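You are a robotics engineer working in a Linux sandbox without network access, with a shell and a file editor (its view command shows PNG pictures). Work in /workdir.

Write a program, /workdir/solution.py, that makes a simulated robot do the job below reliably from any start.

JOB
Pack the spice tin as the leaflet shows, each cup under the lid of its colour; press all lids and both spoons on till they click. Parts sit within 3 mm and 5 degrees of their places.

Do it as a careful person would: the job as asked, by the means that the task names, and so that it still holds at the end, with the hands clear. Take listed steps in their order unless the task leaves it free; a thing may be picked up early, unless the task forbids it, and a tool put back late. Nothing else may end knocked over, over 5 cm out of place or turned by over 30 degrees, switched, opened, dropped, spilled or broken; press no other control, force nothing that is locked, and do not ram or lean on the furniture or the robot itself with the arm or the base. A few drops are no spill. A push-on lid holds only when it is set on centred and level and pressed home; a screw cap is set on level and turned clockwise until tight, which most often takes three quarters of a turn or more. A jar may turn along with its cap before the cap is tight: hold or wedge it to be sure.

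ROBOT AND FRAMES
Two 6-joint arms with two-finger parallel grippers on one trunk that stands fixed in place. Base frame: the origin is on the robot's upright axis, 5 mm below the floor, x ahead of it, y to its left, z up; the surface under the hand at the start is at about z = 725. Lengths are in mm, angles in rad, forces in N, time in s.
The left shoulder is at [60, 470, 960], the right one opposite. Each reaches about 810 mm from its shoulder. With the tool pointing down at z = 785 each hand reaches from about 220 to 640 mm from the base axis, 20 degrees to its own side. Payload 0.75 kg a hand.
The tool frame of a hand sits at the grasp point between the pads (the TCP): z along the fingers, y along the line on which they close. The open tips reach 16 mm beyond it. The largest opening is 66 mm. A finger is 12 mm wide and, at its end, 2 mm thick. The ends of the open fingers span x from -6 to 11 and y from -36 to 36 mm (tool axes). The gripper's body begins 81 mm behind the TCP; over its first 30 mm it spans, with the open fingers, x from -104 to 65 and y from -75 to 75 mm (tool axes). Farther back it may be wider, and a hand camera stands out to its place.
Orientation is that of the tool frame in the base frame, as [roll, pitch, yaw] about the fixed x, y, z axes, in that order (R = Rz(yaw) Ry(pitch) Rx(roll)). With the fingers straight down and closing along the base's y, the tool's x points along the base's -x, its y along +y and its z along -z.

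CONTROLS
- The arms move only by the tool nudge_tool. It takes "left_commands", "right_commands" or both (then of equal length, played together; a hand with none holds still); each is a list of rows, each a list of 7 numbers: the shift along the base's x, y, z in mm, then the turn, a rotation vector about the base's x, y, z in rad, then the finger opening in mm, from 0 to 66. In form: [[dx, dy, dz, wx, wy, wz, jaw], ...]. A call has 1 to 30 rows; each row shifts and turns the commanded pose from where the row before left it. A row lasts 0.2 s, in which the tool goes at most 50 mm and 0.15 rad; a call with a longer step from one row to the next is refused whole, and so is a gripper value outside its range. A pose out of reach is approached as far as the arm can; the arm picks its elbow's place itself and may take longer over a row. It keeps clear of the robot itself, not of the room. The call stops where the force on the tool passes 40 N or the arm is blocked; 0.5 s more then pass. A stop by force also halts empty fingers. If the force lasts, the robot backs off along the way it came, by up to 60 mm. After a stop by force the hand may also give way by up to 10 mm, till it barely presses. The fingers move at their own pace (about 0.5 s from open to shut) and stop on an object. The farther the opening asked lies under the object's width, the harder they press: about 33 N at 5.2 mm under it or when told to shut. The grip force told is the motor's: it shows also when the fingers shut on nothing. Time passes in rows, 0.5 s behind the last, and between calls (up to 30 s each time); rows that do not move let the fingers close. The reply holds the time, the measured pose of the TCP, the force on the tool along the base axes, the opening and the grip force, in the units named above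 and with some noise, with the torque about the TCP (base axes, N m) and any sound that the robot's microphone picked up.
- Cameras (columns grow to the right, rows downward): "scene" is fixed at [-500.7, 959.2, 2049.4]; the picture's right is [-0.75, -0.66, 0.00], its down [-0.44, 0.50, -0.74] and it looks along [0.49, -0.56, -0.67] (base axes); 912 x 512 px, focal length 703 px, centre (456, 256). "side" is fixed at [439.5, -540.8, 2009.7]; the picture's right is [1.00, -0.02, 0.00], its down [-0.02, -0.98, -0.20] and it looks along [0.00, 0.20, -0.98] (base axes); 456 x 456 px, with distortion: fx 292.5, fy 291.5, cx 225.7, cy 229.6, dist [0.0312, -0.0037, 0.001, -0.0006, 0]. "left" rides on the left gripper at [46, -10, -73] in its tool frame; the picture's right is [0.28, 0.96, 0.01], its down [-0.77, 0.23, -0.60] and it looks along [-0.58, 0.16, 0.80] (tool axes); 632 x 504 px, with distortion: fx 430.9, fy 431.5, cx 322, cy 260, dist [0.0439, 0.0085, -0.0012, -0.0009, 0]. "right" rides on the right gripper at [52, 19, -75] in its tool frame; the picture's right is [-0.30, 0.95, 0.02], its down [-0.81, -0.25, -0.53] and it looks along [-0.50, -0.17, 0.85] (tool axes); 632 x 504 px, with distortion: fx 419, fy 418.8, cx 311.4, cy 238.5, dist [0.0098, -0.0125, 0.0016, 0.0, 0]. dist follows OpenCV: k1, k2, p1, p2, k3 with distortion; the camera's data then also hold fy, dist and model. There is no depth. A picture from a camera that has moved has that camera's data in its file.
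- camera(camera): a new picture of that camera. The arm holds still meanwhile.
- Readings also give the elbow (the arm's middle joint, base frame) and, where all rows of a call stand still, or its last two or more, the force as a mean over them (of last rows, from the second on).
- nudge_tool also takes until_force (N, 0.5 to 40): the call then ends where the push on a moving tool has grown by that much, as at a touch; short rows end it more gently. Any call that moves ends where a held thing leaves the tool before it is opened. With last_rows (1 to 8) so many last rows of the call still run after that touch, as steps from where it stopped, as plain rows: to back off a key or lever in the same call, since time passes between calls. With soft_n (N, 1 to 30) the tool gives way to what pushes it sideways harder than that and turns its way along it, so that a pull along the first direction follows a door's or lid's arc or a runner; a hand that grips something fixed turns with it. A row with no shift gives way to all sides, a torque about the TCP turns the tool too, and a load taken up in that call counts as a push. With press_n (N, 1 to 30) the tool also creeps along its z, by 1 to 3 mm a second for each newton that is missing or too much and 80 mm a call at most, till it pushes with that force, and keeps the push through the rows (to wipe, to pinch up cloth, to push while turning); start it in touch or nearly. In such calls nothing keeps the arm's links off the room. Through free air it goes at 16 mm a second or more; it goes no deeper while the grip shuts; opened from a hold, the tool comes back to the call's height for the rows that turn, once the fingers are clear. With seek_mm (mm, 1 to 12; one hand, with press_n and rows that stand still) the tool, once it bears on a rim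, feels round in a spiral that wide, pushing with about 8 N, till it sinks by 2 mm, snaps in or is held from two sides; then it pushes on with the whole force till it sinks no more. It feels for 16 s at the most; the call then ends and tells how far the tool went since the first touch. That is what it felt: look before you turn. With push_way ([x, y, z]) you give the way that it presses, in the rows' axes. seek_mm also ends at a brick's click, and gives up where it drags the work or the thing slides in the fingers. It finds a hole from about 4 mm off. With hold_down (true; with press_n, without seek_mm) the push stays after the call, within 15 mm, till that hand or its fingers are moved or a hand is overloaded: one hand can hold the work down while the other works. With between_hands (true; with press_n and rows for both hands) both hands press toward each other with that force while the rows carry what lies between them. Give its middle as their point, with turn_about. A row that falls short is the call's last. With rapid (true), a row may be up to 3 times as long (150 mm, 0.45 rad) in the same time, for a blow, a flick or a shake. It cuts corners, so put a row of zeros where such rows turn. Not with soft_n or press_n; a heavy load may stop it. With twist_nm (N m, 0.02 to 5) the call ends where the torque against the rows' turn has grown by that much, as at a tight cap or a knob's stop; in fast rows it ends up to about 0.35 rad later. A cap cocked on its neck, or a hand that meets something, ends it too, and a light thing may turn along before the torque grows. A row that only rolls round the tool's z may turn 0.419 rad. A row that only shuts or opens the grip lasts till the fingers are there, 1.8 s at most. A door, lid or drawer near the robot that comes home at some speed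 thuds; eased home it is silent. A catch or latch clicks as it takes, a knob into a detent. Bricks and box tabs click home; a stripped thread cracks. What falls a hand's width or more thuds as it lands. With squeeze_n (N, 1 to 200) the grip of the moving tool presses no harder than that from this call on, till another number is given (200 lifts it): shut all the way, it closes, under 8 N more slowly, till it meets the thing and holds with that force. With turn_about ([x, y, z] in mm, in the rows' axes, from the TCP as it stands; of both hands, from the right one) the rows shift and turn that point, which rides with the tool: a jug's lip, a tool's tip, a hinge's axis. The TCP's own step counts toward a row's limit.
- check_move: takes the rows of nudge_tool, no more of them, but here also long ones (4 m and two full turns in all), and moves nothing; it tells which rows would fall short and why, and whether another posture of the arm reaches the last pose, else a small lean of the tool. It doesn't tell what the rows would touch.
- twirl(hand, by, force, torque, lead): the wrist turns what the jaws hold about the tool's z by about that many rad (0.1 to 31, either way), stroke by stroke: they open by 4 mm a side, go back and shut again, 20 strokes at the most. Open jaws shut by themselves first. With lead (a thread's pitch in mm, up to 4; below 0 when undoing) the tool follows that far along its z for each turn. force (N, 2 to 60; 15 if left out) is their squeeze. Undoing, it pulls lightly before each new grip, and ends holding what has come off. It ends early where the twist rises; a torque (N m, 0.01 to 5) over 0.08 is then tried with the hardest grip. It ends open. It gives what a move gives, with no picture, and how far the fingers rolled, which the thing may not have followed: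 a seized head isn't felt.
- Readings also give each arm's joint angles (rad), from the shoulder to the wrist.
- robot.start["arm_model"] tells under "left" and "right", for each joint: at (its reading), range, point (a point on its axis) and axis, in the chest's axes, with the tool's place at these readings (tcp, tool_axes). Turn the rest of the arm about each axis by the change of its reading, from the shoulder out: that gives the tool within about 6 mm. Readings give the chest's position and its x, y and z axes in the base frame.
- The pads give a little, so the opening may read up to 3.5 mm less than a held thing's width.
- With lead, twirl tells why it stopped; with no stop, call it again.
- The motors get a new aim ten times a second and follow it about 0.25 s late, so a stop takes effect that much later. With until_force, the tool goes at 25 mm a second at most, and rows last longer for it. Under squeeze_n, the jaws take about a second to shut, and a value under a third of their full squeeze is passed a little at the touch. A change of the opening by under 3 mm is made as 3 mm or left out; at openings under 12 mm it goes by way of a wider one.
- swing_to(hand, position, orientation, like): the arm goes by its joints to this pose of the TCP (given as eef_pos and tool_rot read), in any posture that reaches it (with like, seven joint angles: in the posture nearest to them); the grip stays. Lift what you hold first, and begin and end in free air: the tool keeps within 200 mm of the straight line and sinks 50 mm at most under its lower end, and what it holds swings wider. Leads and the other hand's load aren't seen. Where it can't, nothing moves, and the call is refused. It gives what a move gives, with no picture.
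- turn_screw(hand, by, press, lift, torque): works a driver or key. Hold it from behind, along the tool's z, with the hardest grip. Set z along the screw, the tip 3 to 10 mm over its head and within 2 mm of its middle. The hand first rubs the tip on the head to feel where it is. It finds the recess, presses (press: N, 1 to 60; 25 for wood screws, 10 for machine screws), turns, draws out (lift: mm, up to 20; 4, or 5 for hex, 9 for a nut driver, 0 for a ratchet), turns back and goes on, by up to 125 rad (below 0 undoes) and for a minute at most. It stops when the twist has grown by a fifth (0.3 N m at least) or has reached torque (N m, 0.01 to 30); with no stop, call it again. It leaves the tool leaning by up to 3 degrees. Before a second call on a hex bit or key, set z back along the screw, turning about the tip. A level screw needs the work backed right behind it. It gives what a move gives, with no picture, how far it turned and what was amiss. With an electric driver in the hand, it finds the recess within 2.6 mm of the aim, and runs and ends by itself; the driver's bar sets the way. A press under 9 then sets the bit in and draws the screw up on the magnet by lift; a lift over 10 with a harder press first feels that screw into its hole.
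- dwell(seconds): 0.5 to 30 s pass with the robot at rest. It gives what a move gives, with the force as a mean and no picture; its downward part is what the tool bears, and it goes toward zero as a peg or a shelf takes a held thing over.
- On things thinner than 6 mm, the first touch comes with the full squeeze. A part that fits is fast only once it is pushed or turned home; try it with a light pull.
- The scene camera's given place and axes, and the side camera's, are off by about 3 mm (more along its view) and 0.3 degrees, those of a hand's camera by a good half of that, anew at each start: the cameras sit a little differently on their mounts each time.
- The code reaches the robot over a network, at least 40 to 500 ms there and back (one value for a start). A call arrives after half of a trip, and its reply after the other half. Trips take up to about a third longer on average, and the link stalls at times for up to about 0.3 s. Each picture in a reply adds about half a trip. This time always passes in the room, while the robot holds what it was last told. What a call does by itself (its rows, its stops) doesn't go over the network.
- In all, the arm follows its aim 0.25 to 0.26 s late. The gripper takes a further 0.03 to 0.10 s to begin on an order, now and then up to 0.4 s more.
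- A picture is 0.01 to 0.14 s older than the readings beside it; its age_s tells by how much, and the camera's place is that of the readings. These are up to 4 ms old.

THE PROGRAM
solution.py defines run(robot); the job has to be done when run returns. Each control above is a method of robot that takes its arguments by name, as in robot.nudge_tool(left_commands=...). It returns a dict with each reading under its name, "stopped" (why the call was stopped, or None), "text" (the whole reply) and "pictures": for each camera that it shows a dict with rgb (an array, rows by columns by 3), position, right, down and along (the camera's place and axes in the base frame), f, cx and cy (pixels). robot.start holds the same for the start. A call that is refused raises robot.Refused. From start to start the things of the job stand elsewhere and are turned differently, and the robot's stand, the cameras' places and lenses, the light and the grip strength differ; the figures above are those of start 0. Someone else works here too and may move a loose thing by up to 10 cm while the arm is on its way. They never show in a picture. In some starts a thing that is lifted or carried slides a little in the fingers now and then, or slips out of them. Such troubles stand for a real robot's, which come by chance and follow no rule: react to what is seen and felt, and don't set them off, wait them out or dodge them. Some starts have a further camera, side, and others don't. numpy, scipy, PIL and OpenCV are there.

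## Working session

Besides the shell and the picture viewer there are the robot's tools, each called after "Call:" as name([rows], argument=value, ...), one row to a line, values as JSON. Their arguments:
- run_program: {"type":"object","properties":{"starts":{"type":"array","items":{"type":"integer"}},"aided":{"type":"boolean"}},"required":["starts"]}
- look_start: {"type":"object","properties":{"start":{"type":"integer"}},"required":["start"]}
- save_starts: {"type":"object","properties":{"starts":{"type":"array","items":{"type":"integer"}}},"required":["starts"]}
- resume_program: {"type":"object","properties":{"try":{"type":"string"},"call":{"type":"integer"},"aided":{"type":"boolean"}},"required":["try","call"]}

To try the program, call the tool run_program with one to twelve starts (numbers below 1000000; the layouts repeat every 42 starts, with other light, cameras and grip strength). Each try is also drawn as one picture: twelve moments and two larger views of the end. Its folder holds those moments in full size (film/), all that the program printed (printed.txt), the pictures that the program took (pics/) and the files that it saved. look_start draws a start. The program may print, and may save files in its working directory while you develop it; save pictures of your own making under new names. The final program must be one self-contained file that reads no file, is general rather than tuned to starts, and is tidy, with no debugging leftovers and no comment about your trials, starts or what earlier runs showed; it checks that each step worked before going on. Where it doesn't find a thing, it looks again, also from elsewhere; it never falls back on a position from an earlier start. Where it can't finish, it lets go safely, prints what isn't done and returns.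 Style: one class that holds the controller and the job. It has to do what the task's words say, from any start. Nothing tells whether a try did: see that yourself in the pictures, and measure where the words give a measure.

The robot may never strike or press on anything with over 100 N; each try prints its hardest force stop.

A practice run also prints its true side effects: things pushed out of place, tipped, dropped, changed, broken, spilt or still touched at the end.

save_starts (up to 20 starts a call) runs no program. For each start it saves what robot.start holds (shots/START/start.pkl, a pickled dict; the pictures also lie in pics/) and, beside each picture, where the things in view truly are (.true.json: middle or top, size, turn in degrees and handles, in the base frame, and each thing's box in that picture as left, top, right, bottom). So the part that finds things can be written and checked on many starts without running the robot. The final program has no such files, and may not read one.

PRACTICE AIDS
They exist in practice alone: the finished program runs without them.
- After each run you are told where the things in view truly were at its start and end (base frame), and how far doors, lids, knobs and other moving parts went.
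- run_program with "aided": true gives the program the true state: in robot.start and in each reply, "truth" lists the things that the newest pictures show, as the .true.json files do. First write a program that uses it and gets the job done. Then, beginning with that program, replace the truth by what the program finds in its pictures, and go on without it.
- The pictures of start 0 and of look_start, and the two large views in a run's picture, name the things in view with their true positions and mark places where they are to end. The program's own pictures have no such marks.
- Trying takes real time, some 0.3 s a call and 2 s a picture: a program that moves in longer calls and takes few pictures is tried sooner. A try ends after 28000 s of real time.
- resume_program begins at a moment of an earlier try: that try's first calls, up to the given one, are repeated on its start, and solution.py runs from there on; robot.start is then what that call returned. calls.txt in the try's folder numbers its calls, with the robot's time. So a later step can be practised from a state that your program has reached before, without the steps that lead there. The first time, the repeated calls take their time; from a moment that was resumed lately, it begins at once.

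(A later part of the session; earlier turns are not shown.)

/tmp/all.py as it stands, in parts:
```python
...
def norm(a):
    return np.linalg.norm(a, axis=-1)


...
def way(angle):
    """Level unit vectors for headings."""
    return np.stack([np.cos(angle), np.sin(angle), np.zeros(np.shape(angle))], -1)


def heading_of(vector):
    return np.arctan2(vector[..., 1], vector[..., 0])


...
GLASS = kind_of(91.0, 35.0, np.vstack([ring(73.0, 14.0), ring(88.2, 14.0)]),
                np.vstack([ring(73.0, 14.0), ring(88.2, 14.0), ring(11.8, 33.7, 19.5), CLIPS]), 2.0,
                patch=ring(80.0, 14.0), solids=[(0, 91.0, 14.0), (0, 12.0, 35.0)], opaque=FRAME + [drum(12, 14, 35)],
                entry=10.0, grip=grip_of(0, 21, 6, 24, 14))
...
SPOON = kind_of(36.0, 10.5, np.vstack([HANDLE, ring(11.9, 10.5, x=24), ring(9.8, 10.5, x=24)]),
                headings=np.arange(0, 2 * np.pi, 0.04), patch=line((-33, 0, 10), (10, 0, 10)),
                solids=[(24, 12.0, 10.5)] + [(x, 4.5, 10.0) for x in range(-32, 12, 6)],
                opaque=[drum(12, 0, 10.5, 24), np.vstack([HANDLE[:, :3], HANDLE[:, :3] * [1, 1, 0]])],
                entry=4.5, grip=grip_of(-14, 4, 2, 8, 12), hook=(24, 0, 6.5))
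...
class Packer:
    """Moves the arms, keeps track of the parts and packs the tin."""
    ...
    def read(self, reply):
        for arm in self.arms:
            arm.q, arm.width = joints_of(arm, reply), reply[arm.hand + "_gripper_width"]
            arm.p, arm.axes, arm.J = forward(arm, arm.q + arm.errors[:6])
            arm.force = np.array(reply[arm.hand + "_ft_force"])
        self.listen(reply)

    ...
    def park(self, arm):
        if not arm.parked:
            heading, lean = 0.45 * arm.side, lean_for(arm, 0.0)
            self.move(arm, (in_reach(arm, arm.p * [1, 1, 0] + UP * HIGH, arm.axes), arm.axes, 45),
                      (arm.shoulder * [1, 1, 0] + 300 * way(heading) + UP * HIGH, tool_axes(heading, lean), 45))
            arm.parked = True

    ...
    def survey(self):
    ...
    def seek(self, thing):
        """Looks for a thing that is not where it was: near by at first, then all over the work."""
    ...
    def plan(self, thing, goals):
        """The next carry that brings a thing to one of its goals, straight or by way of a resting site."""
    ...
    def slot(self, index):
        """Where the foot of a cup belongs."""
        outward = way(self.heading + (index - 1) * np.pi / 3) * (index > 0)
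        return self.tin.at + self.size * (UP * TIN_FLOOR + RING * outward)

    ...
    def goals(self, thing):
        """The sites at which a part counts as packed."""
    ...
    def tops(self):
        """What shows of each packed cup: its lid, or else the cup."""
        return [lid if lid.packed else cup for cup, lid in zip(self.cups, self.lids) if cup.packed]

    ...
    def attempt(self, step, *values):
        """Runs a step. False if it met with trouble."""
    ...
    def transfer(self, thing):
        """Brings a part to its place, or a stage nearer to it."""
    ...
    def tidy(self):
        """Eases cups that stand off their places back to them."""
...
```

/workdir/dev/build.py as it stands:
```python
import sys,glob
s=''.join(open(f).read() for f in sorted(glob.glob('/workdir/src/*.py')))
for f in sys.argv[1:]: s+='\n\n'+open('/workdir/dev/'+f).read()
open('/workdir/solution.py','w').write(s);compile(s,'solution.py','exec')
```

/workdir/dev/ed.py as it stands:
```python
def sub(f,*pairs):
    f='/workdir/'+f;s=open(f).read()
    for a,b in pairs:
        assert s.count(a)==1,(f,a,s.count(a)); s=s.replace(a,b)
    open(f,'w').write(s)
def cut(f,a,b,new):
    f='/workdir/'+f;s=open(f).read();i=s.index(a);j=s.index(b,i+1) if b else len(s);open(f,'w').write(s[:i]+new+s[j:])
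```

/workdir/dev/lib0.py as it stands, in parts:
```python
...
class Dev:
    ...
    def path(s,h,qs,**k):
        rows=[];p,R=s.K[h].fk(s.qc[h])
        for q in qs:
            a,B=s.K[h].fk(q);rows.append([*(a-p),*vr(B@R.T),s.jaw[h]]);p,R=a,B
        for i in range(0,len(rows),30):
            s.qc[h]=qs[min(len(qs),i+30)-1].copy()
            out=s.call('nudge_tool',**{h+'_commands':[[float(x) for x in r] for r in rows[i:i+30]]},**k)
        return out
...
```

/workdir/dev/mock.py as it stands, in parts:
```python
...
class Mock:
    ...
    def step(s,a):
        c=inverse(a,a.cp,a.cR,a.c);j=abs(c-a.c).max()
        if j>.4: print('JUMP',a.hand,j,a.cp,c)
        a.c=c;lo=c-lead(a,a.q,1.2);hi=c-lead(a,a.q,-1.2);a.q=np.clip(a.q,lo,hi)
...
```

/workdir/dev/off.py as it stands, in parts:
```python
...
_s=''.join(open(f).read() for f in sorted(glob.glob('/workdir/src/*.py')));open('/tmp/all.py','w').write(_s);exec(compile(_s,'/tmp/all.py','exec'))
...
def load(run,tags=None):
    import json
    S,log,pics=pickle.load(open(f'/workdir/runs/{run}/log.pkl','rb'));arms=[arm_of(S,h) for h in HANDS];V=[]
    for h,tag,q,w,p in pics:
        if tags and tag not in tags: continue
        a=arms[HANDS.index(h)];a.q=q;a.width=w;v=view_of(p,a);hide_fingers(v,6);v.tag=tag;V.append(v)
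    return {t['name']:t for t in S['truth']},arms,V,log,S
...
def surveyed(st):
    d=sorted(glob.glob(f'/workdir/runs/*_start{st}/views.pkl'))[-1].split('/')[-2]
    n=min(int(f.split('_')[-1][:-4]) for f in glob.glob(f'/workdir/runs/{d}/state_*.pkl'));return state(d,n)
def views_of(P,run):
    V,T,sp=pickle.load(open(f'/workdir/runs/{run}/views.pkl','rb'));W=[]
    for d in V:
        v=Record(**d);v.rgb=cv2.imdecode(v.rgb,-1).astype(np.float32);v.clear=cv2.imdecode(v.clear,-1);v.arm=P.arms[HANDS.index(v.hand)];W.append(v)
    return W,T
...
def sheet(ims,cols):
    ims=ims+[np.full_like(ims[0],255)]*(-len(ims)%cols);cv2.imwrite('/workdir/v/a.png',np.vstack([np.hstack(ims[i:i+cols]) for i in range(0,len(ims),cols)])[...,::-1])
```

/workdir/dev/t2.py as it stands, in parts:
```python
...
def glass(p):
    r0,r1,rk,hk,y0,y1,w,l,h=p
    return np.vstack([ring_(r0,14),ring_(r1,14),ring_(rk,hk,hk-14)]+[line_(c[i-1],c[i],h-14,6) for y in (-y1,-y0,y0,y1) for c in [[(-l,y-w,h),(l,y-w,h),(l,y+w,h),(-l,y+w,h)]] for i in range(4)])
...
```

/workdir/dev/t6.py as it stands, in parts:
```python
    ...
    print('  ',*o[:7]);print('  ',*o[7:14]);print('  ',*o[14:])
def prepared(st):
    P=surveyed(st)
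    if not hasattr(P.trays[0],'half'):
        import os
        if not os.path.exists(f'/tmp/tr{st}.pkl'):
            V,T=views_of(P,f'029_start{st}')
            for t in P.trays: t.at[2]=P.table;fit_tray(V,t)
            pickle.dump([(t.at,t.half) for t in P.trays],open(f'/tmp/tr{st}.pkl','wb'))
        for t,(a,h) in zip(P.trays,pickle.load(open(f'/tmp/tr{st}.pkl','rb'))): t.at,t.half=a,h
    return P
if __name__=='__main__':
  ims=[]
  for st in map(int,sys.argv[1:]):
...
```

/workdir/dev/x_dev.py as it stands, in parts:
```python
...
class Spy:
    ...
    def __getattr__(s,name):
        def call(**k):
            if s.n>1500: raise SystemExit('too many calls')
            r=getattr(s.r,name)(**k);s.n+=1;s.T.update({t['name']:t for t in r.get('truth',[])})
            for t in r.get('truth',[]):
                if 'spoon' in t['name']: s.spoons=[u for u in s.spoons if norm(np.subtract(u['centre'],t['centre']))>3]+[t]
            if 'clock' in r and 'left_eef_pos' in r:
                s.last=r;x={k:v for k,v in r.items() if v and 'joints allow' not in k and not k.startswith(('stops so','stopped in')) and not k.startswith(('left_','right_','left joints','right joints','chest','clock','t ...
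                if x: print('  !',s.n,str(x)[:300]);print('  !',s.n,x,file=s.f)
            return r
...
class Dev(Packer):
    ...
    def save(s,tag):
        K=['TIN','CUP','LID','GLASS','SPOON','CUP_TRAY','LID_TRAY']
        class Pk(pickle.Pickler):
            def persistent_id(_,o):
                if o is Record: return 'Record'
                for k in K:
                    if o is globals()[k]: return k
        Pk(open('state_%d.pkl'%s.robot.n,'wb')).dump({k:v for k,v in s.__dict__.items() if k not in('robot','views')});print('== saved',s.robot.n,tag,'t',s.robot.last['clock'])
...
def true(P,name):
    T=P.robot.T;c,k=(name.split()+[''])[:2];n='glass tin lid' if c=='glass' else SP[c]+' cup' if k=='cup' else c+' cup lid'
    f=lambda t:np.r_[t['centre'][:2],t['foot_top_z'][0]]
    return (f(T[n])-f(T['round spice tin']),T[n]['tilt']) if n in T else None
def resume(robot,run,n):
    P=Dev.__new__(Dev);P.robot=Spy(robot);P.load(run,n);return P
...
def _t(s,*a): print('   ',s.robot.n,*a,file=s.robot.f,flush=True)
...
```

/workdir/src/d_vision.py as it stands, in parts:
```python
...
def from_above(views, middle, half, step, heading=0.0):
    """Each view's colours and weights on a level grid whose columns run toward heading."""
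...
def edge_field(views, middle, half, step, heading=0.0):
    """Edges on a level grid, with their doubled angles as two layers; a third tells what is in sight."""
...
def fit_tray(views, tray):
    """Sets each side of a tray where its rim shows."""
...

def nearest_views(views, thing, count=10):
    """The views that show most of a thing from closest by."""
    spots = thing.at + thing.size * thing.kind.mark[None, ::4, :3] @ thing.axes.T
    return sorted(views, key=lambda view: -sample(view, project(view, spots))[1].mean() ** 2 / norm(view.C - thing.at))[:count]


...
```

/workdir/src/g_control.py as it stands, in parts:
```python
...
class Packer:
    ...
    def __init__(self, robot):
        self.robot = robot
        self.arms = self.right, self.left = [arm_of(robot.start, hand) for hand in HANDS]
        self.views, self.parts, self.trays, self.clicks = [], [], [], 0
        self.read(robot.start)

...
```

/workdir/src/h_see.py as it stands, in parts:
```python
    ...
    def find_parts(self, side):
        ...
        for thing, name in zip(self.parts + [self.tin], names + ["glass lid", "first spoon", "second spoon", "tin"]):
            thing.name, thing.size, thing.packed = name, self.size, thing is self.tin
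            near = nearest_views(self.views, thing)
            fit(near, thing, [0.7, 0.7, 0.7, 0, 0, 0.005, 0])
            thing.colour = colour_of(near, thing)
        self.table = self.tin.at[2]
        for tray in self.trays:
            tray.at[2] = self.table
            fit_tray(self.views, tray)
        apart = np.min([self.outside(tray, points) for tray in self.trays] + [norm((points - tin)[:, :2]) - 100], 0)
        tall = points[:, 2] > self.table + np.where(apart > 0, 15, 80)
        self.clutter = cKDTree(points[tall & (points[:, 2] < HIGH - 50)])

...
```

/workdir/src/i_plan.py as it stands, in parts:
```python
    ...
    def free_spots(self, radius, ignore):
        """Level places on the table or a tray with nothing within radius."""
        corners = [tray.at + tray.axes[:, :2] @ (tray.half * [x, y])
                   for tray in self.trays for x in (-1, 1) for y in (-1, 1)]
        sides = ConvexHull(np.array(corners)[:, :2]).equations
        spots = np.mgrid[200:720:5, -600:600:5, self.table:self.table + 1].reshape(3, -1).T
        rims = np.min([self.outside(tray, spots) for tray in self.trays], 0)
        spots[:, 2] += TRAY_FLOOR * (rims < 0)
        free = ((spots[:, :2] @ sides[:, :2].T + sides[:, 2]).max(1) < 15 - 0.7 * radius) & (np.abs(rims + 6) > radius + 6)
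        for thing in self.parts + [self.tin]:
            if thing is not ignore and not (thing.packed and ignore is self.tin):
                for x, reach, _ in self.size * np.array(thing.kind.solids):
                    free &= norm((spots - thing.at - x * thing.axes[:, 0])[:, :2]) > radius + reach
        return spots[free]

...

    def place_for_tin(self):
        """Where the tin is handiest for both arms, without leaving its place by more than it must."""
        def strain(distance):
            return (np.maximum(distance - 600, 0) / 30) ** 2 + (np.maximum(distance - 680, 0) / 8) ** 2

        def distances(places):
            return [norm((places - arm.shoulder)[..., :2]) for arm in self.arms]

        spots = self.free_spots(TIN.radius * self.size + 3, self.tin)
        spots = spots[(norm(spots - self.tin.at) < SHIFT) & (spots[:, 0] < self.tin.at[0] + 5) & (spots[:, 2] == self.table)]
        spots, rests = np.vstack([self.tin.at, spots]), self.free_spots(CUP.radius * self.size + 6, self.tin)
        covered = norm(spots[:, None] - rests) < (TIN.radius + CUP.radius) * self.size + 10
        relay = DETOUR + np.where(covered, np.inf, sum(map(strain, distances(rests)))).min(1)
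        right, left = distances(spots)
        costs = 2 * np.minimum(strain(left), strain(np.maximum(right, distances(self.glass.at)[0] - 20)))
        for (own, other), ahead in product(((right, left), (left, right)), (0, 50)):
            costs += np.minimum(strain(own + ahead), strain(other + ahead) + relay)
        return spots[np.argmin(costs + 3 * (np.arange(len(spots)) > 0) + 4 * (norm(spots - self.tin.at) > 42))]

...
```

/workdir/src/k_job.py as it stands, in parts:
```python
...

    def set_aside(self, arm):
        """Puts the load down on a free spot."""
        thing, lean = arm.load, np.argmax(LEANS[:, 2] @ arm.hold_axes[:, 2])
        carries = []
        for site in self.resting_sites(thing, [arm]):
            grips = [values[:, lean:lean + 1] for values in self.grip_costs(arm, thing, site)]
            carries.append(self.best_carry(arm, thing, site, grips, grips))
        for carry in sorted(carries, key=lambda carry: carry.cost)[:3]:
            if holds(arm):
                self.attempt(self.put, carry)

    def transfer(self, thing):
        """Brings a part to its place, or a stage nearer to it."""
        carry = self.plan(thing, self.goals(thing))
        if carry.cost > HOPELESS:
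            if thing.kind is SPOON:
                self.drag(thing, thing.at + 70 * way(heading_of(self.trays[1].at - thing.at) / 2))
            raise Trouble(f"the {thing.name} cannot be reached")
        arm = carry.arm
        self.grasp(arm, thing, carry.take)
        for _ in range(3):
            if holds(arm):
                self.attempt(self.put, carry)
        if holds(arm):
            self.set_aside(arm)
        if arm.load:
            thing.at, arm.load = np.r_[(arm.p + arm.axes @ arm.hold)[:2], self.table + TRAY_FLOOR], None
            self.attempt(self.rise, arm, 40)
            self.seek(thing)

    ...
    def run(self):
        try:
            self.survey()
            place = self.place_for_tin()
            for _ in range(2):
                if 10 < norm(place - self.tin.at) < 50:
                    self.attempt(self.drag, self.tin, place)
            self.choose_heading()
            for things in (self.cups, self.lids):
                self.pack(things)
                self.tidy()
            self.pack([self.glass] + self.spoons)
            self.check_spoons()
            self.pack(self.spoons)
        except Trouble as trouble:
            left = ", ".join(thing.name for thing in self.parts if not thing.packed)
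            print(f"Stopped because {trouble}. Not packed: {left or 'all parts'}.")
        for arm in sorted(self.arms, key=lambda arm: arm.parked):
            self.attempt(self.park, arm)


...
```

View /workdir/v/a.png

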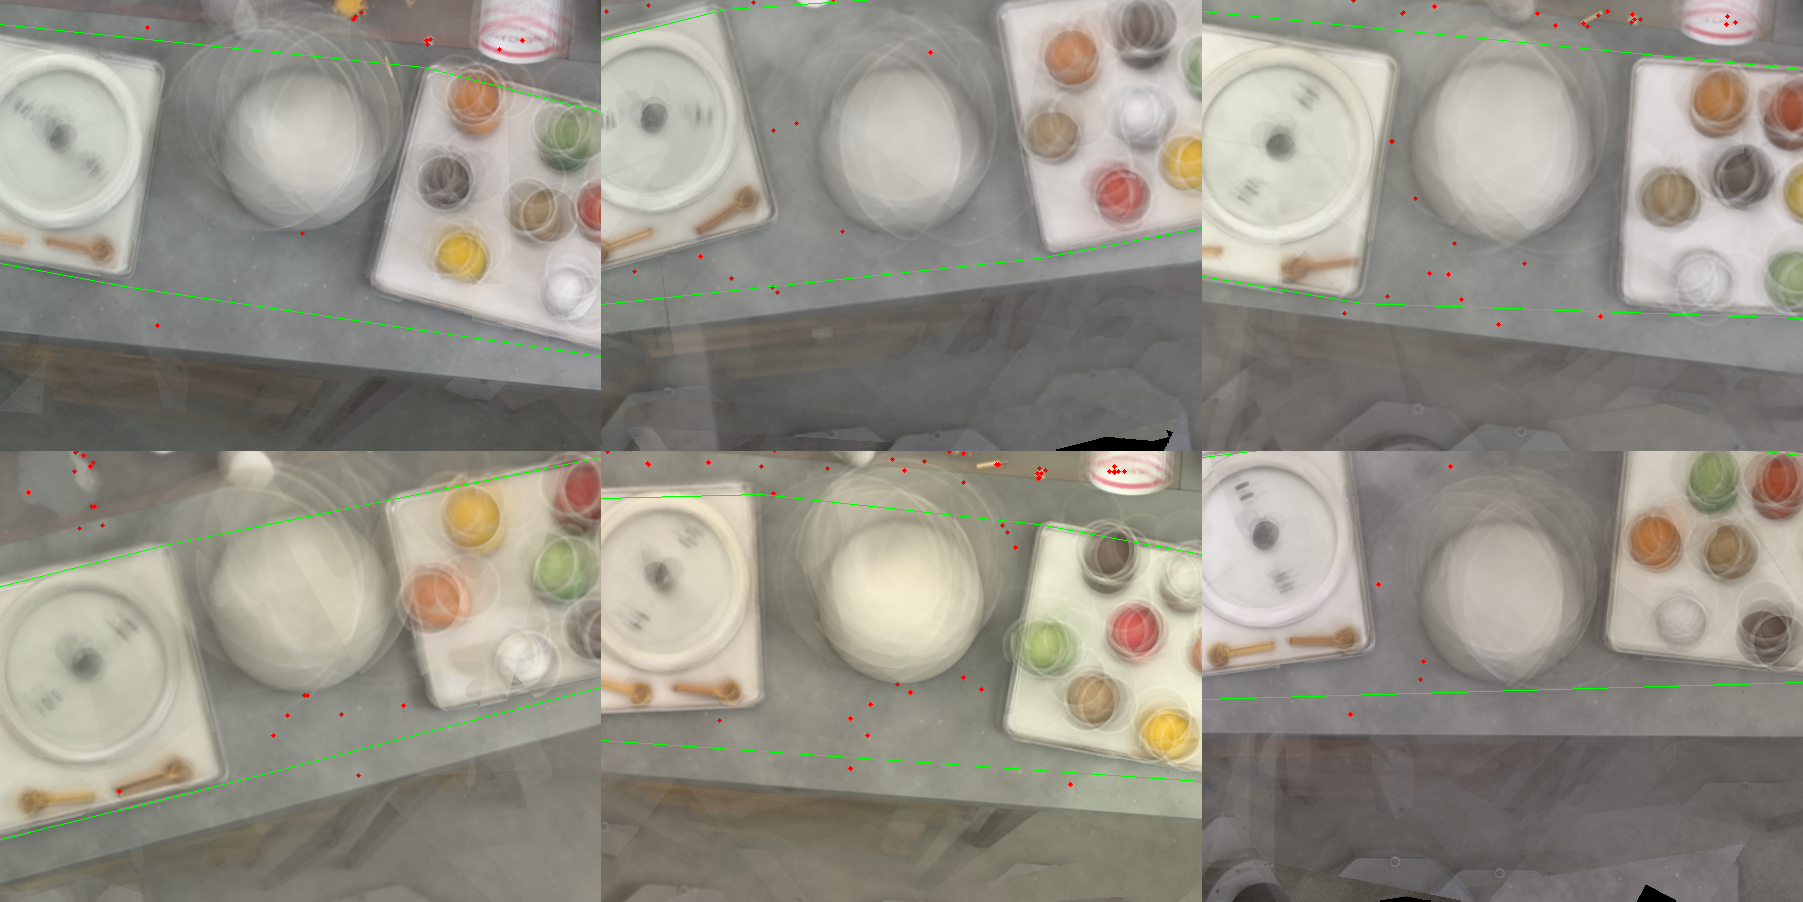

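```bash
cd /workdir && cat > /tmp/e.py <<'E'
exec(open('/workdir/dev/ed.py').read())
sub('src/d_vision.py',('''def nearest_views(''','''def work_area(views, middle, trays):
    """The sides of the part of the table that reaches from the trays to its front edge."""
    corners = np.array([tray.at + tray.axes[:, :2] @ (tray.half * side) for tray in trays for side in product((-1, 1), repeat=2)])
    field, best, front = edge_field(views, middle, 420, 2.0), 0.08, corners
    for heading in np.pi + np.arange(-0.5, 0.5, 0.005):
        depths = np.minimum(((corners - middle) @ way(heading)).max() + np.arange(6, 100, 1.5), 320)
        spots = depths[:, None, None] * way(heading) + np.arange(-260, 261, 4)[:, None] * way(heading + np.pi / 2)
        columns, rows, _ = (spots / 2 + len(field) // 2).round().astype(int).T
        scores = field[rows, columns, :2].mean(0) @ way(2 * heading)[:2]
        if scores.max() > best:
            best = scores.max()
            front = corners + np.outer(depths[scores.argmax()] - (corners - middle) @ way(heading), way(heading))
    return ConvexHull(np.vstack([corners, front])[:, :2]).equations


def nearest_views('''))
sub('src/h_see.py',('''            fit_tray(self.views, tray)
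''','''            fit_tray(self.views, tray)
        self.area = work_area(self.views, self.tin.at, self.trays)
'''))
cut('src/i_plan.py','        corners = [tray.at','        spots = np.mgrid','')
sub('src/i_plan.py',("((spots[:, :2] @ sides[:, :2].T + sides[:, 2]).max(1) < 15 - 0.7 * radius) & (np.abs(rims + 6) > radius + 6)",
 "(spots[:, :2] @ self.area[:, :2].T + self.area[:, 2]).max(1) < -12 - 0.8 * radius\n        free &= np.abs(rims + 6) > radius + 6"))
cut('dev/t6.py','def prepared','if __name__','''def prepared(st):
    P=surveyed(st)
    if not hasattr(P,'area'):
        import os
        if not os.path.exists(f'/workdir/v/tr{st}.pkl'):
            V,T=views_of(P,f'029_start{st}')
            for t in P.trays: t.at[2]=P.table;fit_tray(V,t)
            pickle.dump(([(t.at,t.half) for t in P.trays],work_area(V,P.tin.at,P.trays)),open(f'/workdir/v/tr{st}.pkl','wb'))
        tr,P.area=pickle.load(open(f'/workdir/v/tr{st}.pkl','rb'))
        for t,(a,h) in zip(P.trays,tr): t.at,t.half=a,h
    return P
''')
E
python /tmp/e.py; cat > /tmp/q.py <<'E'
__name__='x'
exec(open('/workdir/dev/t6.py').read())
ims=[]
exec(_s[_s.index('def work_area'):_s.index('def nearest_views')].replace('    return Conv','    print("best",best)\n    return Conv'))
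for st in (24,9,12,25,23,8,28,19,38,10,36,11):
    P=prepared(st);V,T=views_of(P,f'029_start{st}')
    c=P.tin.at.copy();half=330;step=1.5
    tot=0;W=0
    for col,w in from_above(V,c,half,step): tot=tot+col*w[...,None];W=W+w[...,None]
    im=np.ascontiguousarray(((tot/(W+1e-6)).clip(0,255)/255)**.6*255).astype(np.uint8)
    g=(np.mgrid[:len(im),:len(im)].T-len(im)//2)*step+c[:2]
    d=(g@P.area[:,:2].T+P.area[:,2]).max(-1);im[np.abs(d+3)<.6]=(0,255,0)
    p=P.place_for_tin();cv2.circle(im,tuple(((p-c)[:2]/step+len(im)//2).astype(int)),int(86.5*P.size/step),(255,0,0))
    im=np.ascontiguousarray(im.transpose(1,0,2)[::-1,::-1][110:]);cv2.putText(im,str(st),(5,20),0,.6,(255,0,0),2);ims.append(im)
sheet(ims,4)
E
time python /tmp/q.py
```

```text
best 0.8004305607765467
best 0.7766126338933046
best 0.7963874564563376
best 0.7602671735014365
best 0.7964522710036465
best 0.793306383032088
best 0.7358203357161269
best 0.6909236186102309
best 0.6849708557128906
best 0.8027479123931368
best 0.7463132806566437
best 0.5242936273661334
real	0m18.414s
user	0m20.103s
sys	0m1.187s
```

View /workdir/v/a.png

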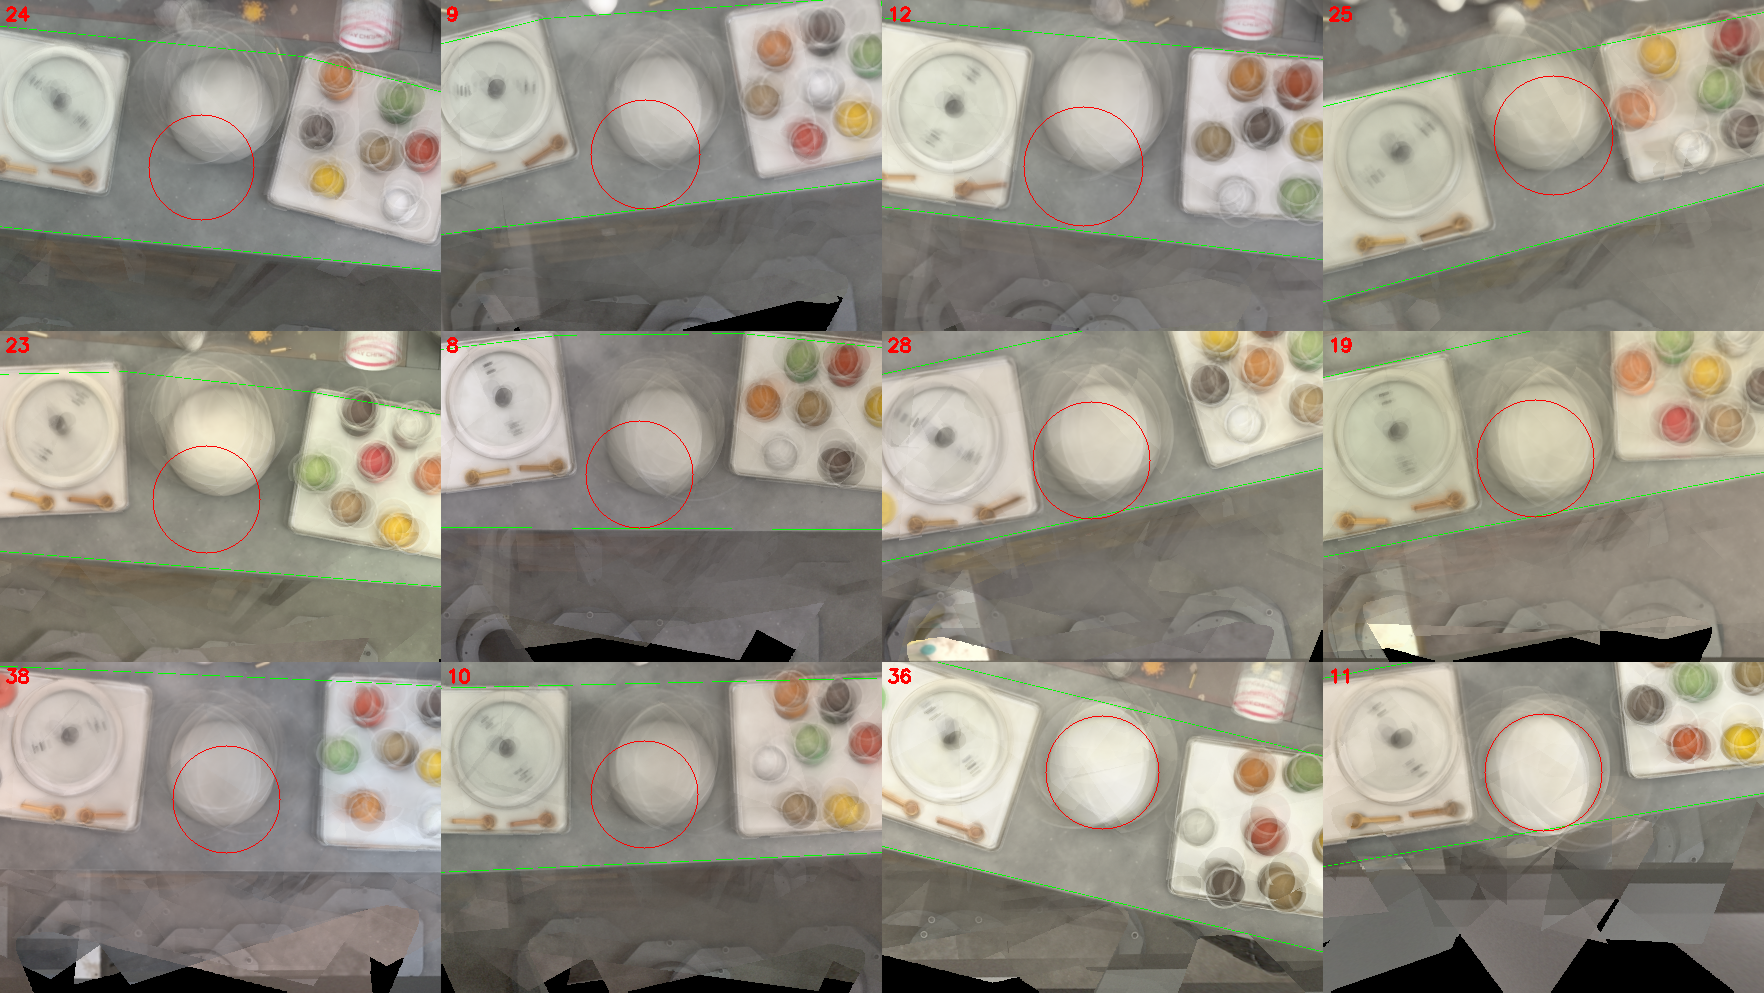

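```bash
cd /workdir && sed -i 's/2.0), 0.08, corners/2.0), 0.3, corners/' src/d_vision.py && cat > dev/x_log.py <<'E'
def _attempt(s,step,*a):
    r=Packer.attempt(s,step,*a)
    if not r: print('  TROUBLE',s.robot.n,step.__name__,str(s.trouble)[:90]);_t(s,'TROUBLE',step.__name__,s.trouble)
    return r
def _transfer(s,t):
    s.note='';n=s.robot.n;_t(s,'TRANSFER',t.name)
    try: Packer.transfer(s,t)
    finally:
        s.quiet_save();print('%d-%d'%(n,s.robot.n),t.name,s.note,'ok' if t.packed else '--',errs(s,t))
def _plan(s,t,g):
    c=Packer.plan(s,t,g);s.note='%s%.0f/%.0f'%(c.arm.hand[0],c.cost,100*np.arccos(-c.take[2,2]));return c
def _seek(s,t):
    a=t.at;n=s.robot.n
    try: Packer.seek(s,t)
    finally: print('  seek',n,s.robot.n,t.name,t.at-a)
def quiet_save(s):
    import io,contextlib
    tr=s.__dict__.pop('trouble',None)
    with contextlib.redirect_stdout(io.StringIO()): s.save('')
    s.trouble=tr
def errs(P,t=None):
    T=P.robot.T
    if not T: return ''
    if t is not None and t.kind in (GLASS,SPOON): return true(P,'glass lid') if t.kind is GLASS else ''
    c=np.array([true(P,t.name)[0][:2] for t in P.cups]);k=[i for i,t in enumerate(P.cups) if t.packed and i]
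    if not k: return ''
    h=np.angle(np.mean([np.exp(1j*(heading_of(c[i])-(i-1)*np.pi/3)) for i in k]))
    return np.array([norm(c[i]-(i>0)*55.6*P.size*way(h+(i-1)*np.pi/3)[:2]) for i in [0]+k]).max().round(1)
def _tidy(s):
    n=s.robot.n;Packer.tidy(s);s.quiet_save();print('%d-%d tidy'%(n,s.robot.n),errs(s),max(norm((c.at-s.slot(i))[:2]) for i,c in enumerate(s.cups)).round(1))
def _survey(s):
    try: Packer.survey(s)
    finally: keep(s)
    s.quiet_save();print(s.robot.n,'survey size %.3f'%s.size,s.tin.at,[int(norm((s.tin.at-a.shoulder)[:2])) for a in s.arms])
def keep(P):
    V=[]
    for v in P.views:
        d={k:v.__dict__[k] for k in ('K','slop','q','width','p','axes','C','R','J')};d['hand']=v.arm.hand
        d['rgb']=cv2.imencode('.png',v.rgb.clip(0,255).round().astype(np.uint8))[1];d['clear']=cv2.imencode('.png',v.clear)[1];V.append(d)
    pickle.dump((V,P.robot.T,P.robot.spoons),open('views.pkl','wb'))
Dev.attempt=_attempt;Dev.transfer=_transfer;Dev.plan=_plan;Dev.seek=_seek;Dev.quiet_save=quiet_save;Dev.tidy=_tidy;Dev.survey=_survey
def run(robot):
    P=Dev(Spy(robot));P.run();print('END',P.robot.n,P.robot.last['clock'])
E
sed -i "s/if x: print('  !',s.n,str(x)\[:300\]);print/if x: (x!={'heard':'snap'} and print('  !',s.n,str(x)[:200]));print/" dev/x_dev.py; grep -n "if x:" dev/x_dev.py
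cat > dev/x_t.py <<'E'
def run(robot):
    P=resume(robot,'029_start24',66)
    tr,P.area=pickle.load(open('/workdir/v/tr24.pkl','rb'))
    for t,(a,h) in zip(P.trays,tr): t.at,t.half=a,h
    P.tin.colour=getattr(P.tin,'colour',np.zeros(3));P.tin.name='tin';P.tin.packed=True
    p=P.place_for_tin();print(P.tin.at,p)
    P.attempt(P.drag,P.tin,p);print(P.tin.at)
    for a in P.arms: P.park(a)
E
python dev/build.py x_dev.py x_log.py x_t.py
```

```text
25:                if x: (x!={'heard':'snap'} and print('  !',s.n,str(x)[:200]));print('  !',s.n,x,file=s.f)
```

Call:
resume_program(try="029_start24", call=66, aided=true)

```text
start 24: the program crashed; ended at 148 s after 3 calls; force stops 0; side effects: none; picture: runs/030_start24/film.png
truly, at the start (base frame, mm): round spice tin middle [583.0, -83.0, 747.0], turned -75.0 degrees; salt cup middle [439.0, -353.0, 740.0], turned 172.0 degrees; turmeric cup middle [477.0, -247.0, 740.0], turned 134.0 degrees; mustard cup middle [545.0, -232.0, 740.0], turned -101.0 degrees; chilli cup middle [515.0, -384.0, 740.0], turned -73.0 degrees; cardamom cup middle [585.0, -347.0, 740.0], turned 23.0 degrees; masala cup middle [619.0, -257.0, 740.0], turned -109.0 degrees; cumin cup middle [514.0, -320.0, 740.0], turned -3.0 degrees; white cup lid middle [642.0, 414.0, 732.0], turned -99.0 degrees; yellow cup lid middle [535.0, 369.0, 732.0], turned 144.0 degrees; black cup lid middle [628.0, 285.0, 732.0], turned -96.0 degrees; red cup lid middle [597.0, 342.0, 732.0], turned 59.0 degrees; green cup lid middle [580.0, 420.0, 732.0], turned 62.0 degrees; orange cup lid middle [554.0, 290.0, 732.0], turned -90.0 degrees; brown cup lid middle [672.0, 354.0, 732.0], turned -100.0 degrees; glass tin lid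 middle [585.0, 159.0, 740.0], turned 50.0 degrees
truly, at the end (base frame, mm): round spice tin middle [583.0, -83.0, 747.0], turned -75.0 degrees; salt cup middle [439.0, -353.0, 740.0], turned 172.0 degrees; turmeric cup middle [477.0, -247.0, 740.0], turned 134.0 degrees; mustard cup middle [545.0, -232.0, 740.0], turned -101.0 degrees; chilli cup middle [515.0, -384.0, 740.0], turned -73.0 degrees; cardamom cup middle [585.0, -347.0, 740.0], turned 23.0 degrees; masala cup middle [619.0, -257.0, 740.0], turned -109.0 degrees; cumin cup middle [514.0, -320.0, 740.0], turned -3.0 degrees; white cup lid middle [642.0, 414.0, 732.0], turned -99.0 degrees; yellow cup lid middle [535.0, 369.0, 732.0], turned 144.0 degrees; black cup lid middle [628.0, 285.0, 732.0], turned -96.0 degrees; red cup lid middle [597.0, 342.0, 732.0], turned 59.0 degrees; green cup lid middle [580.0, 420.0, 732.0], turned 62.0 degrees; orange cup lid middle [554.0, 290.0, 732.0], turned -90.0 degrees; brown cup lid middle [672.0, 354.0, 732.0], turned -100.0 degrees; glass tin lid middle [585.0, 159.0, 740.0], turned 50.0 degrees
[580.  -88.5 717.8] [495.  -60.  717.8]
Traceback (most recent call last):
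  File "solution.py", line 1468, in run
    P.attempt(P.drag,P.tin,p);print(P.tin.at)
    ~~~~~~~~~^^^^^^^^^^^^^^^^
  File "solution.py", line 1418, in _attempt
    r=Packer.attempt(s,step,*a)
  File "solution.py", line 1242, in attempt
    step(*values)
    ~~~~^^^^^^^^^
  File "solution.py", line 1112, in drag
    self.inspect(arm, thing, thing.at + UP * height, axes)
    ~~~~~~~~~~~~^^^^^^^^^^^^^^^^^^^^^^^^^^^^^^^^^^^^^^^^^^
  File "solution.py", line 1088, in inspect
    if not (thing in self.see_tin(views) if thing.packed else self.locate(views, thing)):
                     ~~~~~~~~~~~~^^^^^^^
  File "solution.py", line 1400, in f
    r=getattr(Packer,name)(s,*a,**k);after(s,a,r,pre);return r
  File "solution.py", line 1077, in see_tin
    self.heading += np.mean(turns or 0)
    ^^^^^^^^^^^^
AttributeError: 'Dev' object has no attribute 'heading'
```

```bash
cd /workdir && python - <<'E'
exec(open('/workdir/dev/ed.py').read())
sub('src/g_control.py',("self.views, self.parts, self.trays, self.clicks = [], [], [], 0","self.views, self.parts, self.trays, self.clicks = [], [], [], 0\n        self.heading = 0.0  # from the tin's middle to the first cup of the ring"))
sub('dev/x_t.py',("P.tin.name='tin'","P.heading=0;P.tin.name='tin'"))
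E
python dev/build.py x_dev.py x_log.py x_t.py
```

```text
(no output)
```

Call:
resume_program(try="029_start24", call=66, aided=true)

```text
start 24: the program ran to its end; ended at 180 s after 18 calls; force stops 0; side effects: none; picture: runs/031_start24/film.png
truly, at the start (base frame, mm): round spice tin middle [583.0, -83.0, 747.0], turned -75.0 degrees; salt cup middle [439.0, -353.0, 740.0], turned 172.0 degrees; turmeric cup middle [477.0, -247.0, 740.0], turned 134.0 degrees; mustard cup middle [545.0, -232.0, 740.0], turned -101.0 degrees; chilli cup middle [515.0, -384.0, 740.0], turned -73.0 degrees; cardamom cup middle [585.0, -347.0, 740.0], turned 23.0 degrees; masala cup middle [619.0, -257.0, 740.0], turned -109.0 degrees; cumin cup middle [514.0, -320.0, 740.0], turned -3.0 degrees; white cup lid middle [642.0, 414.0, 732.0], turned -99.0 degrees; yellow cup lid middle [535.0, 369.0, 732.0], turned 144.0 degrees; black cup lid middle [628.0, 285.0, 732.0], turned -96.0 degrees; red cup lid middle [597.0, 342.0, 732.0], turned 59.0 degrees; green cup lid middle [580.0, 420.0, 732.0], turned 62.0 degrees; orange cup lid middle [554.0, 290.0, 732.0], turned -90.0 degrees; brown cup lid middle [672.0, 354.0, 732.0], turned -100.0 degrees; glass tin lid middle [585.0, 159.0, 740.0], turned 50.0 degrees
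truly, at the end (base frame, mm): round spice tin middle [503.0, -34.0, 747.0], turned -78.0 degrees; salt cup middle [439.0, -353.0, 740.0], turned 172.0 degrees; turmeric cup middle [477.0, -247.0, 740.0], turned 134.0 degrees; mustard cup middle [545.0, -232.0, 740.0], turned -101.0 degrees; chilli cup middle [515.0, -384.0, 740.0], turned -73.0 degrees; cardamom cup middle [585.0, -347.0, 740.0], turned 23.0 degrees; masala cup middle [619.0, -257.0, 740.0], turned -109.0 degrees; cumin cup middle [514.0, -320.0, 740.0], turned -3.0 degrees; white cup lid middle [642.0, 414.0, 732.0], turned -99.0 degrees; yellow cup lid middle [535.0, 369.0, 732.0], turned 144.0 degrees; black cup lid middle [628.0, 285.0, 732.0], turned -96.0 degrees; red cup lid middle [597.0, 342.0, 732.0], turned 59.0 degrees; green cup lid middle [580.0, 420.0, 732.0], turned 62.0 degrees; orange cup lid middle [554.0, 290.0, 732.0], turned -90.0 degrees; brown cup lid middle [672.0, 354.0, 732.0], turned -100.0 degrees; glass tin lid middle [585.0, 159.0, 740.0], turned 50.0 degrees
[580.  -88.5 717.8] [495.  -60.  717.8]
  seek 79 83 tin [ 5.4 21.   0.1]
[500.4 -39.  718.3]
```

```bash
cd /workdir && cut -c1-170 runs/031_start24/trace.txt; ls runs/031_start24 runs/031_start24/film
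```

```text
67 146.8 r goal [ 551.9 -137.3  897.9] miss [-0.3  0.2  1.3] [-4.5  6.6 -3.6] F [-12.6  -8.6   1.3] w 66.1 spare [ -1.2  -3.6  12.2   2.3 -13.7  -8.7]
    69 SEE [579.2 -88.2 718.1] head 0.0 ['tin'] []
70 150.7 r goal [519.5 -71.3 801.7] miss [-2.  -3.2 -1.7] [-4.1  6.1  2. ] F [-11.4  -9.6   3.8] w 0.0 spare [  2.5   4.4 -14.8  -4.2   3.8   8.1]
71 152.2 r goal [519.6 -71.2 793.7] miss [0.9 1.3 1.9] [ 3.2 -4.3 -0.7] F [-17.5 -14.2   2.4] w 0.0 spare [ 1.5  4.7 -8.9 -3.3  4.3  5.9]
72 153.2 r goal [519.5 -71.2 793.7] miss [0.5 0.9 1.4] [-0.4  1.5  1.1] F [18.7 14.7 -5.3] w 0.0 spare [ 1.1  2.6  1.3 -2.8 -4.9  4.8]
73 154.4 r goal [519.5 -71.2 793.7] miss [ 0.6 -1.3 -1.1] [ 0.4 -1.1 -0.2] F [19.9 16.5 -6. ] w 0.0 spare [ 3.5  2.6 -2.9 -4.1  0.1  8.6]
    73 GUIDE [ 0.7 -1.3 -1.1] tol 1.5 calls 3
74 156.2 r goal [519.5 -71.2 779.4] miss [-3.4 -1.4 -2.4] [-9.7 11.1  0.3] F [-14.3 -11.8   5. ] w 0.0 spare [ 1.4  2.6 -8.9 -0.8 -8.6  3.5]
75 157.5 r goal [519.5 -71.3 777.3] miss [2.4 2.3 1.5] [ 5.  -7.5 -0.8] F [-11.4  -9.    4.5] w 0.0 spare [ 0.3 -1.7  3.5  0.9 -6.7  0.9]
76 158.7 r goal [519.3 -71.3 778.4] miss [1.3 0.9 0.7] [ 3.1 -1.9  2.4] F [19.4 15.7 -7.2] w 0.0 spare [ 1.3 -4.5 10.9 -2.1 -8.2  5.5]
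77 160.0 r goal [519.5 -71.3 778.6] miss [-0.4 -0.5 -1.2] [ 1.7 -1.1 -4.3] F [-13.4  -9.3   2.6] w 0.0 spare [ 1.3 -3.   2.6 -2.6  1.3  2.6]
    77 GUIDE [-0.3 -0.5 -2. ] tol 1.0 calls 4
78 165.8 r goal [426.7 -40.8 777.4] miss [5.  1.1 5.5] [ 4.6 -8.  -4.9] F [14.8 13.1 -4.4] w 0.0 spare [ 4.7  1.3 15.4  4.5 -7.3 -4.5]
79 168.1 r goal [431.7 -39.7 822.8] miss [-5.2 -0.  -4.3] [-8.5  6.2  0.7] F [ 0.3  0.2 -9.3] w 0.0 spare [ -3.7  -0.7   2.7   9.1  -2.1 -14. ]
80 171.4 r goal [334.4  -8.6 977.8] miss [-1.9  0.5  0.4] [2.  3.8 1.8] F [15.4 24.8  5.6] w 66.1 spare [-3.4  1.9 -1.9 -1.3 -0.2 -0.3]
82 175.4 r goal [ 415.5 -208.2  977.8] miss [-0.3  0.   0.9] [-1.5 -0.7 -4.2] F [16.1 10.1  2.1] w 66.1 spare [-1.9  1.8  0.9  1.4 -2.4 -6.2]
84 180.1 r goal [ 330.1 -339.5 1085. ] miss [1.4 0.1 0.2] [ 2.2 -4.5  0.4] F [11.9  6.2  5.5] w 66.1 spare [ 0.7 -0.6  1.6  1.   4.1  1.9]
runs/031_start24:
calls.txt
film
film.png
fit_069_1.jpg
pics
printed.txt
solution.py
trace.txt
view_069.pkl
view_081.pkl
view_083.pkl

runs/031_start24/film:
00_144s.png
01_144s.png
02_152s.png
03_152s.png
04_152s.png
05_166s.png
06_166s.png
07_175s.png
08_175s.png
09_175s.png
10_180s.png
11_180s.png
```

View /workdir/runs/031_start24/film.png

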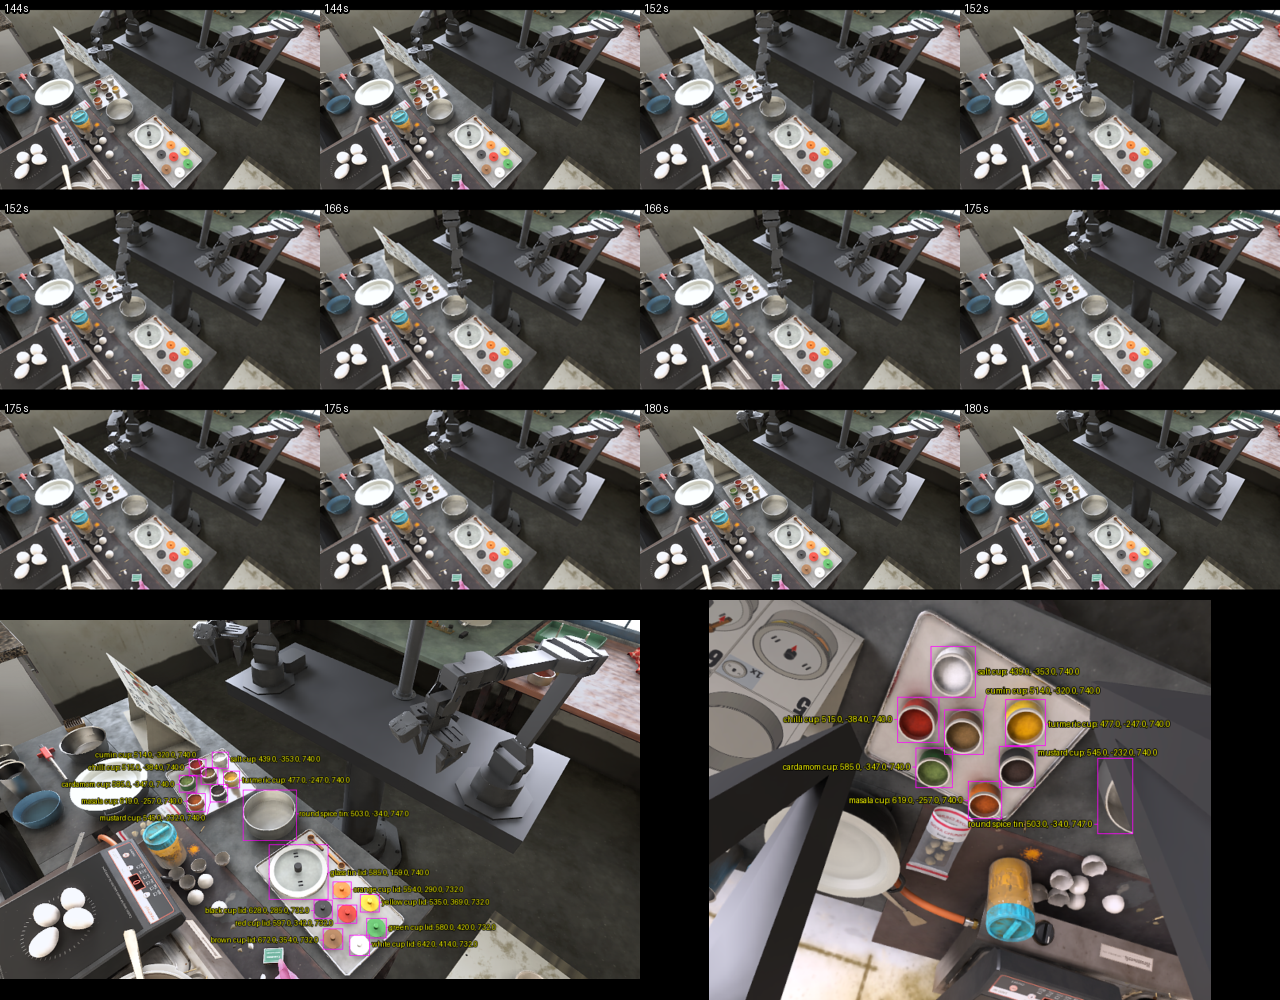

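```bash
cd /workdir && python - <<'E'
exec(open('/workdir/dev/ed.py').read())
sub('src/i_plan.py',('''    def place_for_tin(self):
        """Where the tin is handiest for both arms, without leaving its place by more than it must."""''','''    def place_for_tin(self):
        """Where the tin is handiest for both arms, or where it stands if that is nearly as good."""'''),
('''        covered = norm(spots[:, None] - rests)''','''        rests = rests[np.argsort(np.max(distances(rests), 0))[:600]]
        covered = norm(spots[:, None] - rests)'''),
('''        return spots[np.argmin(costs + 3 * (np.arange(len(spots)) > 0) + 4 * (norm(spots - self.tin.at) > 42))]''',
'''        costs[0] -= 10 if self.tops() else 1.5
        return spots[np.argmin(costs + 0.03 * norm(spots - self.tin.at))]'''),
(" & (spots[:, 0] < self.tin.at[0] + 5) & (spots[:, 2] == self.table)]"," & (spots[:, 0] > 300) & (spots[:, 2] == self.table)]"))
sub('src/k_job.py',('''            place = self.place_for_tin()
            for _ in range(2):
                if 10 < norm(place - self.tin.at) < 50:
                    self.attempt(self.drag, self.tin, place)
''','''            self.draw_tin_near()
'''),('''    def set_aside(''','''    def draw_tin_near(self):
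        for _ in range(3):
            place = self.place_for_tin()
            if self.glass.packed or norm(place - self.tin.at) < 8:
                return
            self.attempt(self.drag, self.tin, place)

    def set_aside('''),
('''        carry = self.plan(thing, self.goals(thing))
''','''        self.draw_tin_near()
        carry = self.plan(thing, self.goals(thing))
'''))
E
python dev/build.py x_dev.py x_log.py; python dev/t6.py 24 25 10 19 8
```

```text
24 [645. 763.] [-85.  29.] [598. 686.] heading -141 3 [array([117., 132.]), array([109., 197.])]
   r1/24/552 r0/6/538 r1/18/558 r2/42/562 r2/48/558 r3/42/558 r2/30/553
   l6/18/538>r2/42/514 l6/12/550>r2/42/463 l7/24/526>r2/42/505 l6/12/550>r2/42/539 l7/12/550>r2/48/554 l2/42/560 l2/42/559
   l6/54/580 l8/48/578 l8/48/578
25 [611. 804.] [-52. -20.] [556. 787.] heading -57 1 [array([110., 137.]), array([123., 223.])]
   r0/6/547 r1/30/545 r1/30/553 r1/36/545 r1/6/558 r0/6/498 r0/6/499
   l8/48/577>r0/6/547 l8/48/577>r0/12/537 l9/48/577>r1/30/547 l9/48/577>r1/30/548 l8/48/577>r0/12/537 l8/48/577>r0/0/510 l8/48/577>r0/0/510
   l16/24/546>r11/60/459 r5/42/460 r5/6/561
10 [690. 604.] [-38.  31.] [691. 555.] heading -133 1 [array([117., 128.]), array([109., 199.])]
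   r5/18/545>l1/30/498 r4/36/572 r5/24/533>l1/30/546 r5/18/545>l1/30/550 r6/18/545>l1/30/553 r7/42/499>l2/30/465 r6/18/545>l2/30/463
   l0/6/546 l0/6/548 l1/24/553 l1/24/553 l0/6/548 l0/0/514 l0/0/514
   l0/6/547 l0/0/548 l1/0/548
19 [613. 647.] [-24.  13.] [606. 622.] heading -141 2 [array([114., 130.]), array([121., 218.])]
   r1/30/550 r0/6/542 r1/24/551 r3/48/568 r3/48/572 r4/42/571 r3/30/572
   l1/36/550 l2/36/553 l4/48/577 l4/48/576 l1/36/552 l0/12/551 l0/12/551
   l1/36/551 l3/30/550 l2/30/550
8 [602. 701.] [-49.  33.] [591. 644.] heading -142 2 [array([110., 129.]), array([110., 200.])]
   r0/24/546 r0/0/542 r0/12/550 r2/42/556 r2/48/552 r3/42/565 r2/24/558
   l2/42/561 l2/48/551 l7/54/584 l7/54/584 l2/42/562 l1/24/552 l1/24/552
   l2/48/550 l5/36/561 l4/36/561
```

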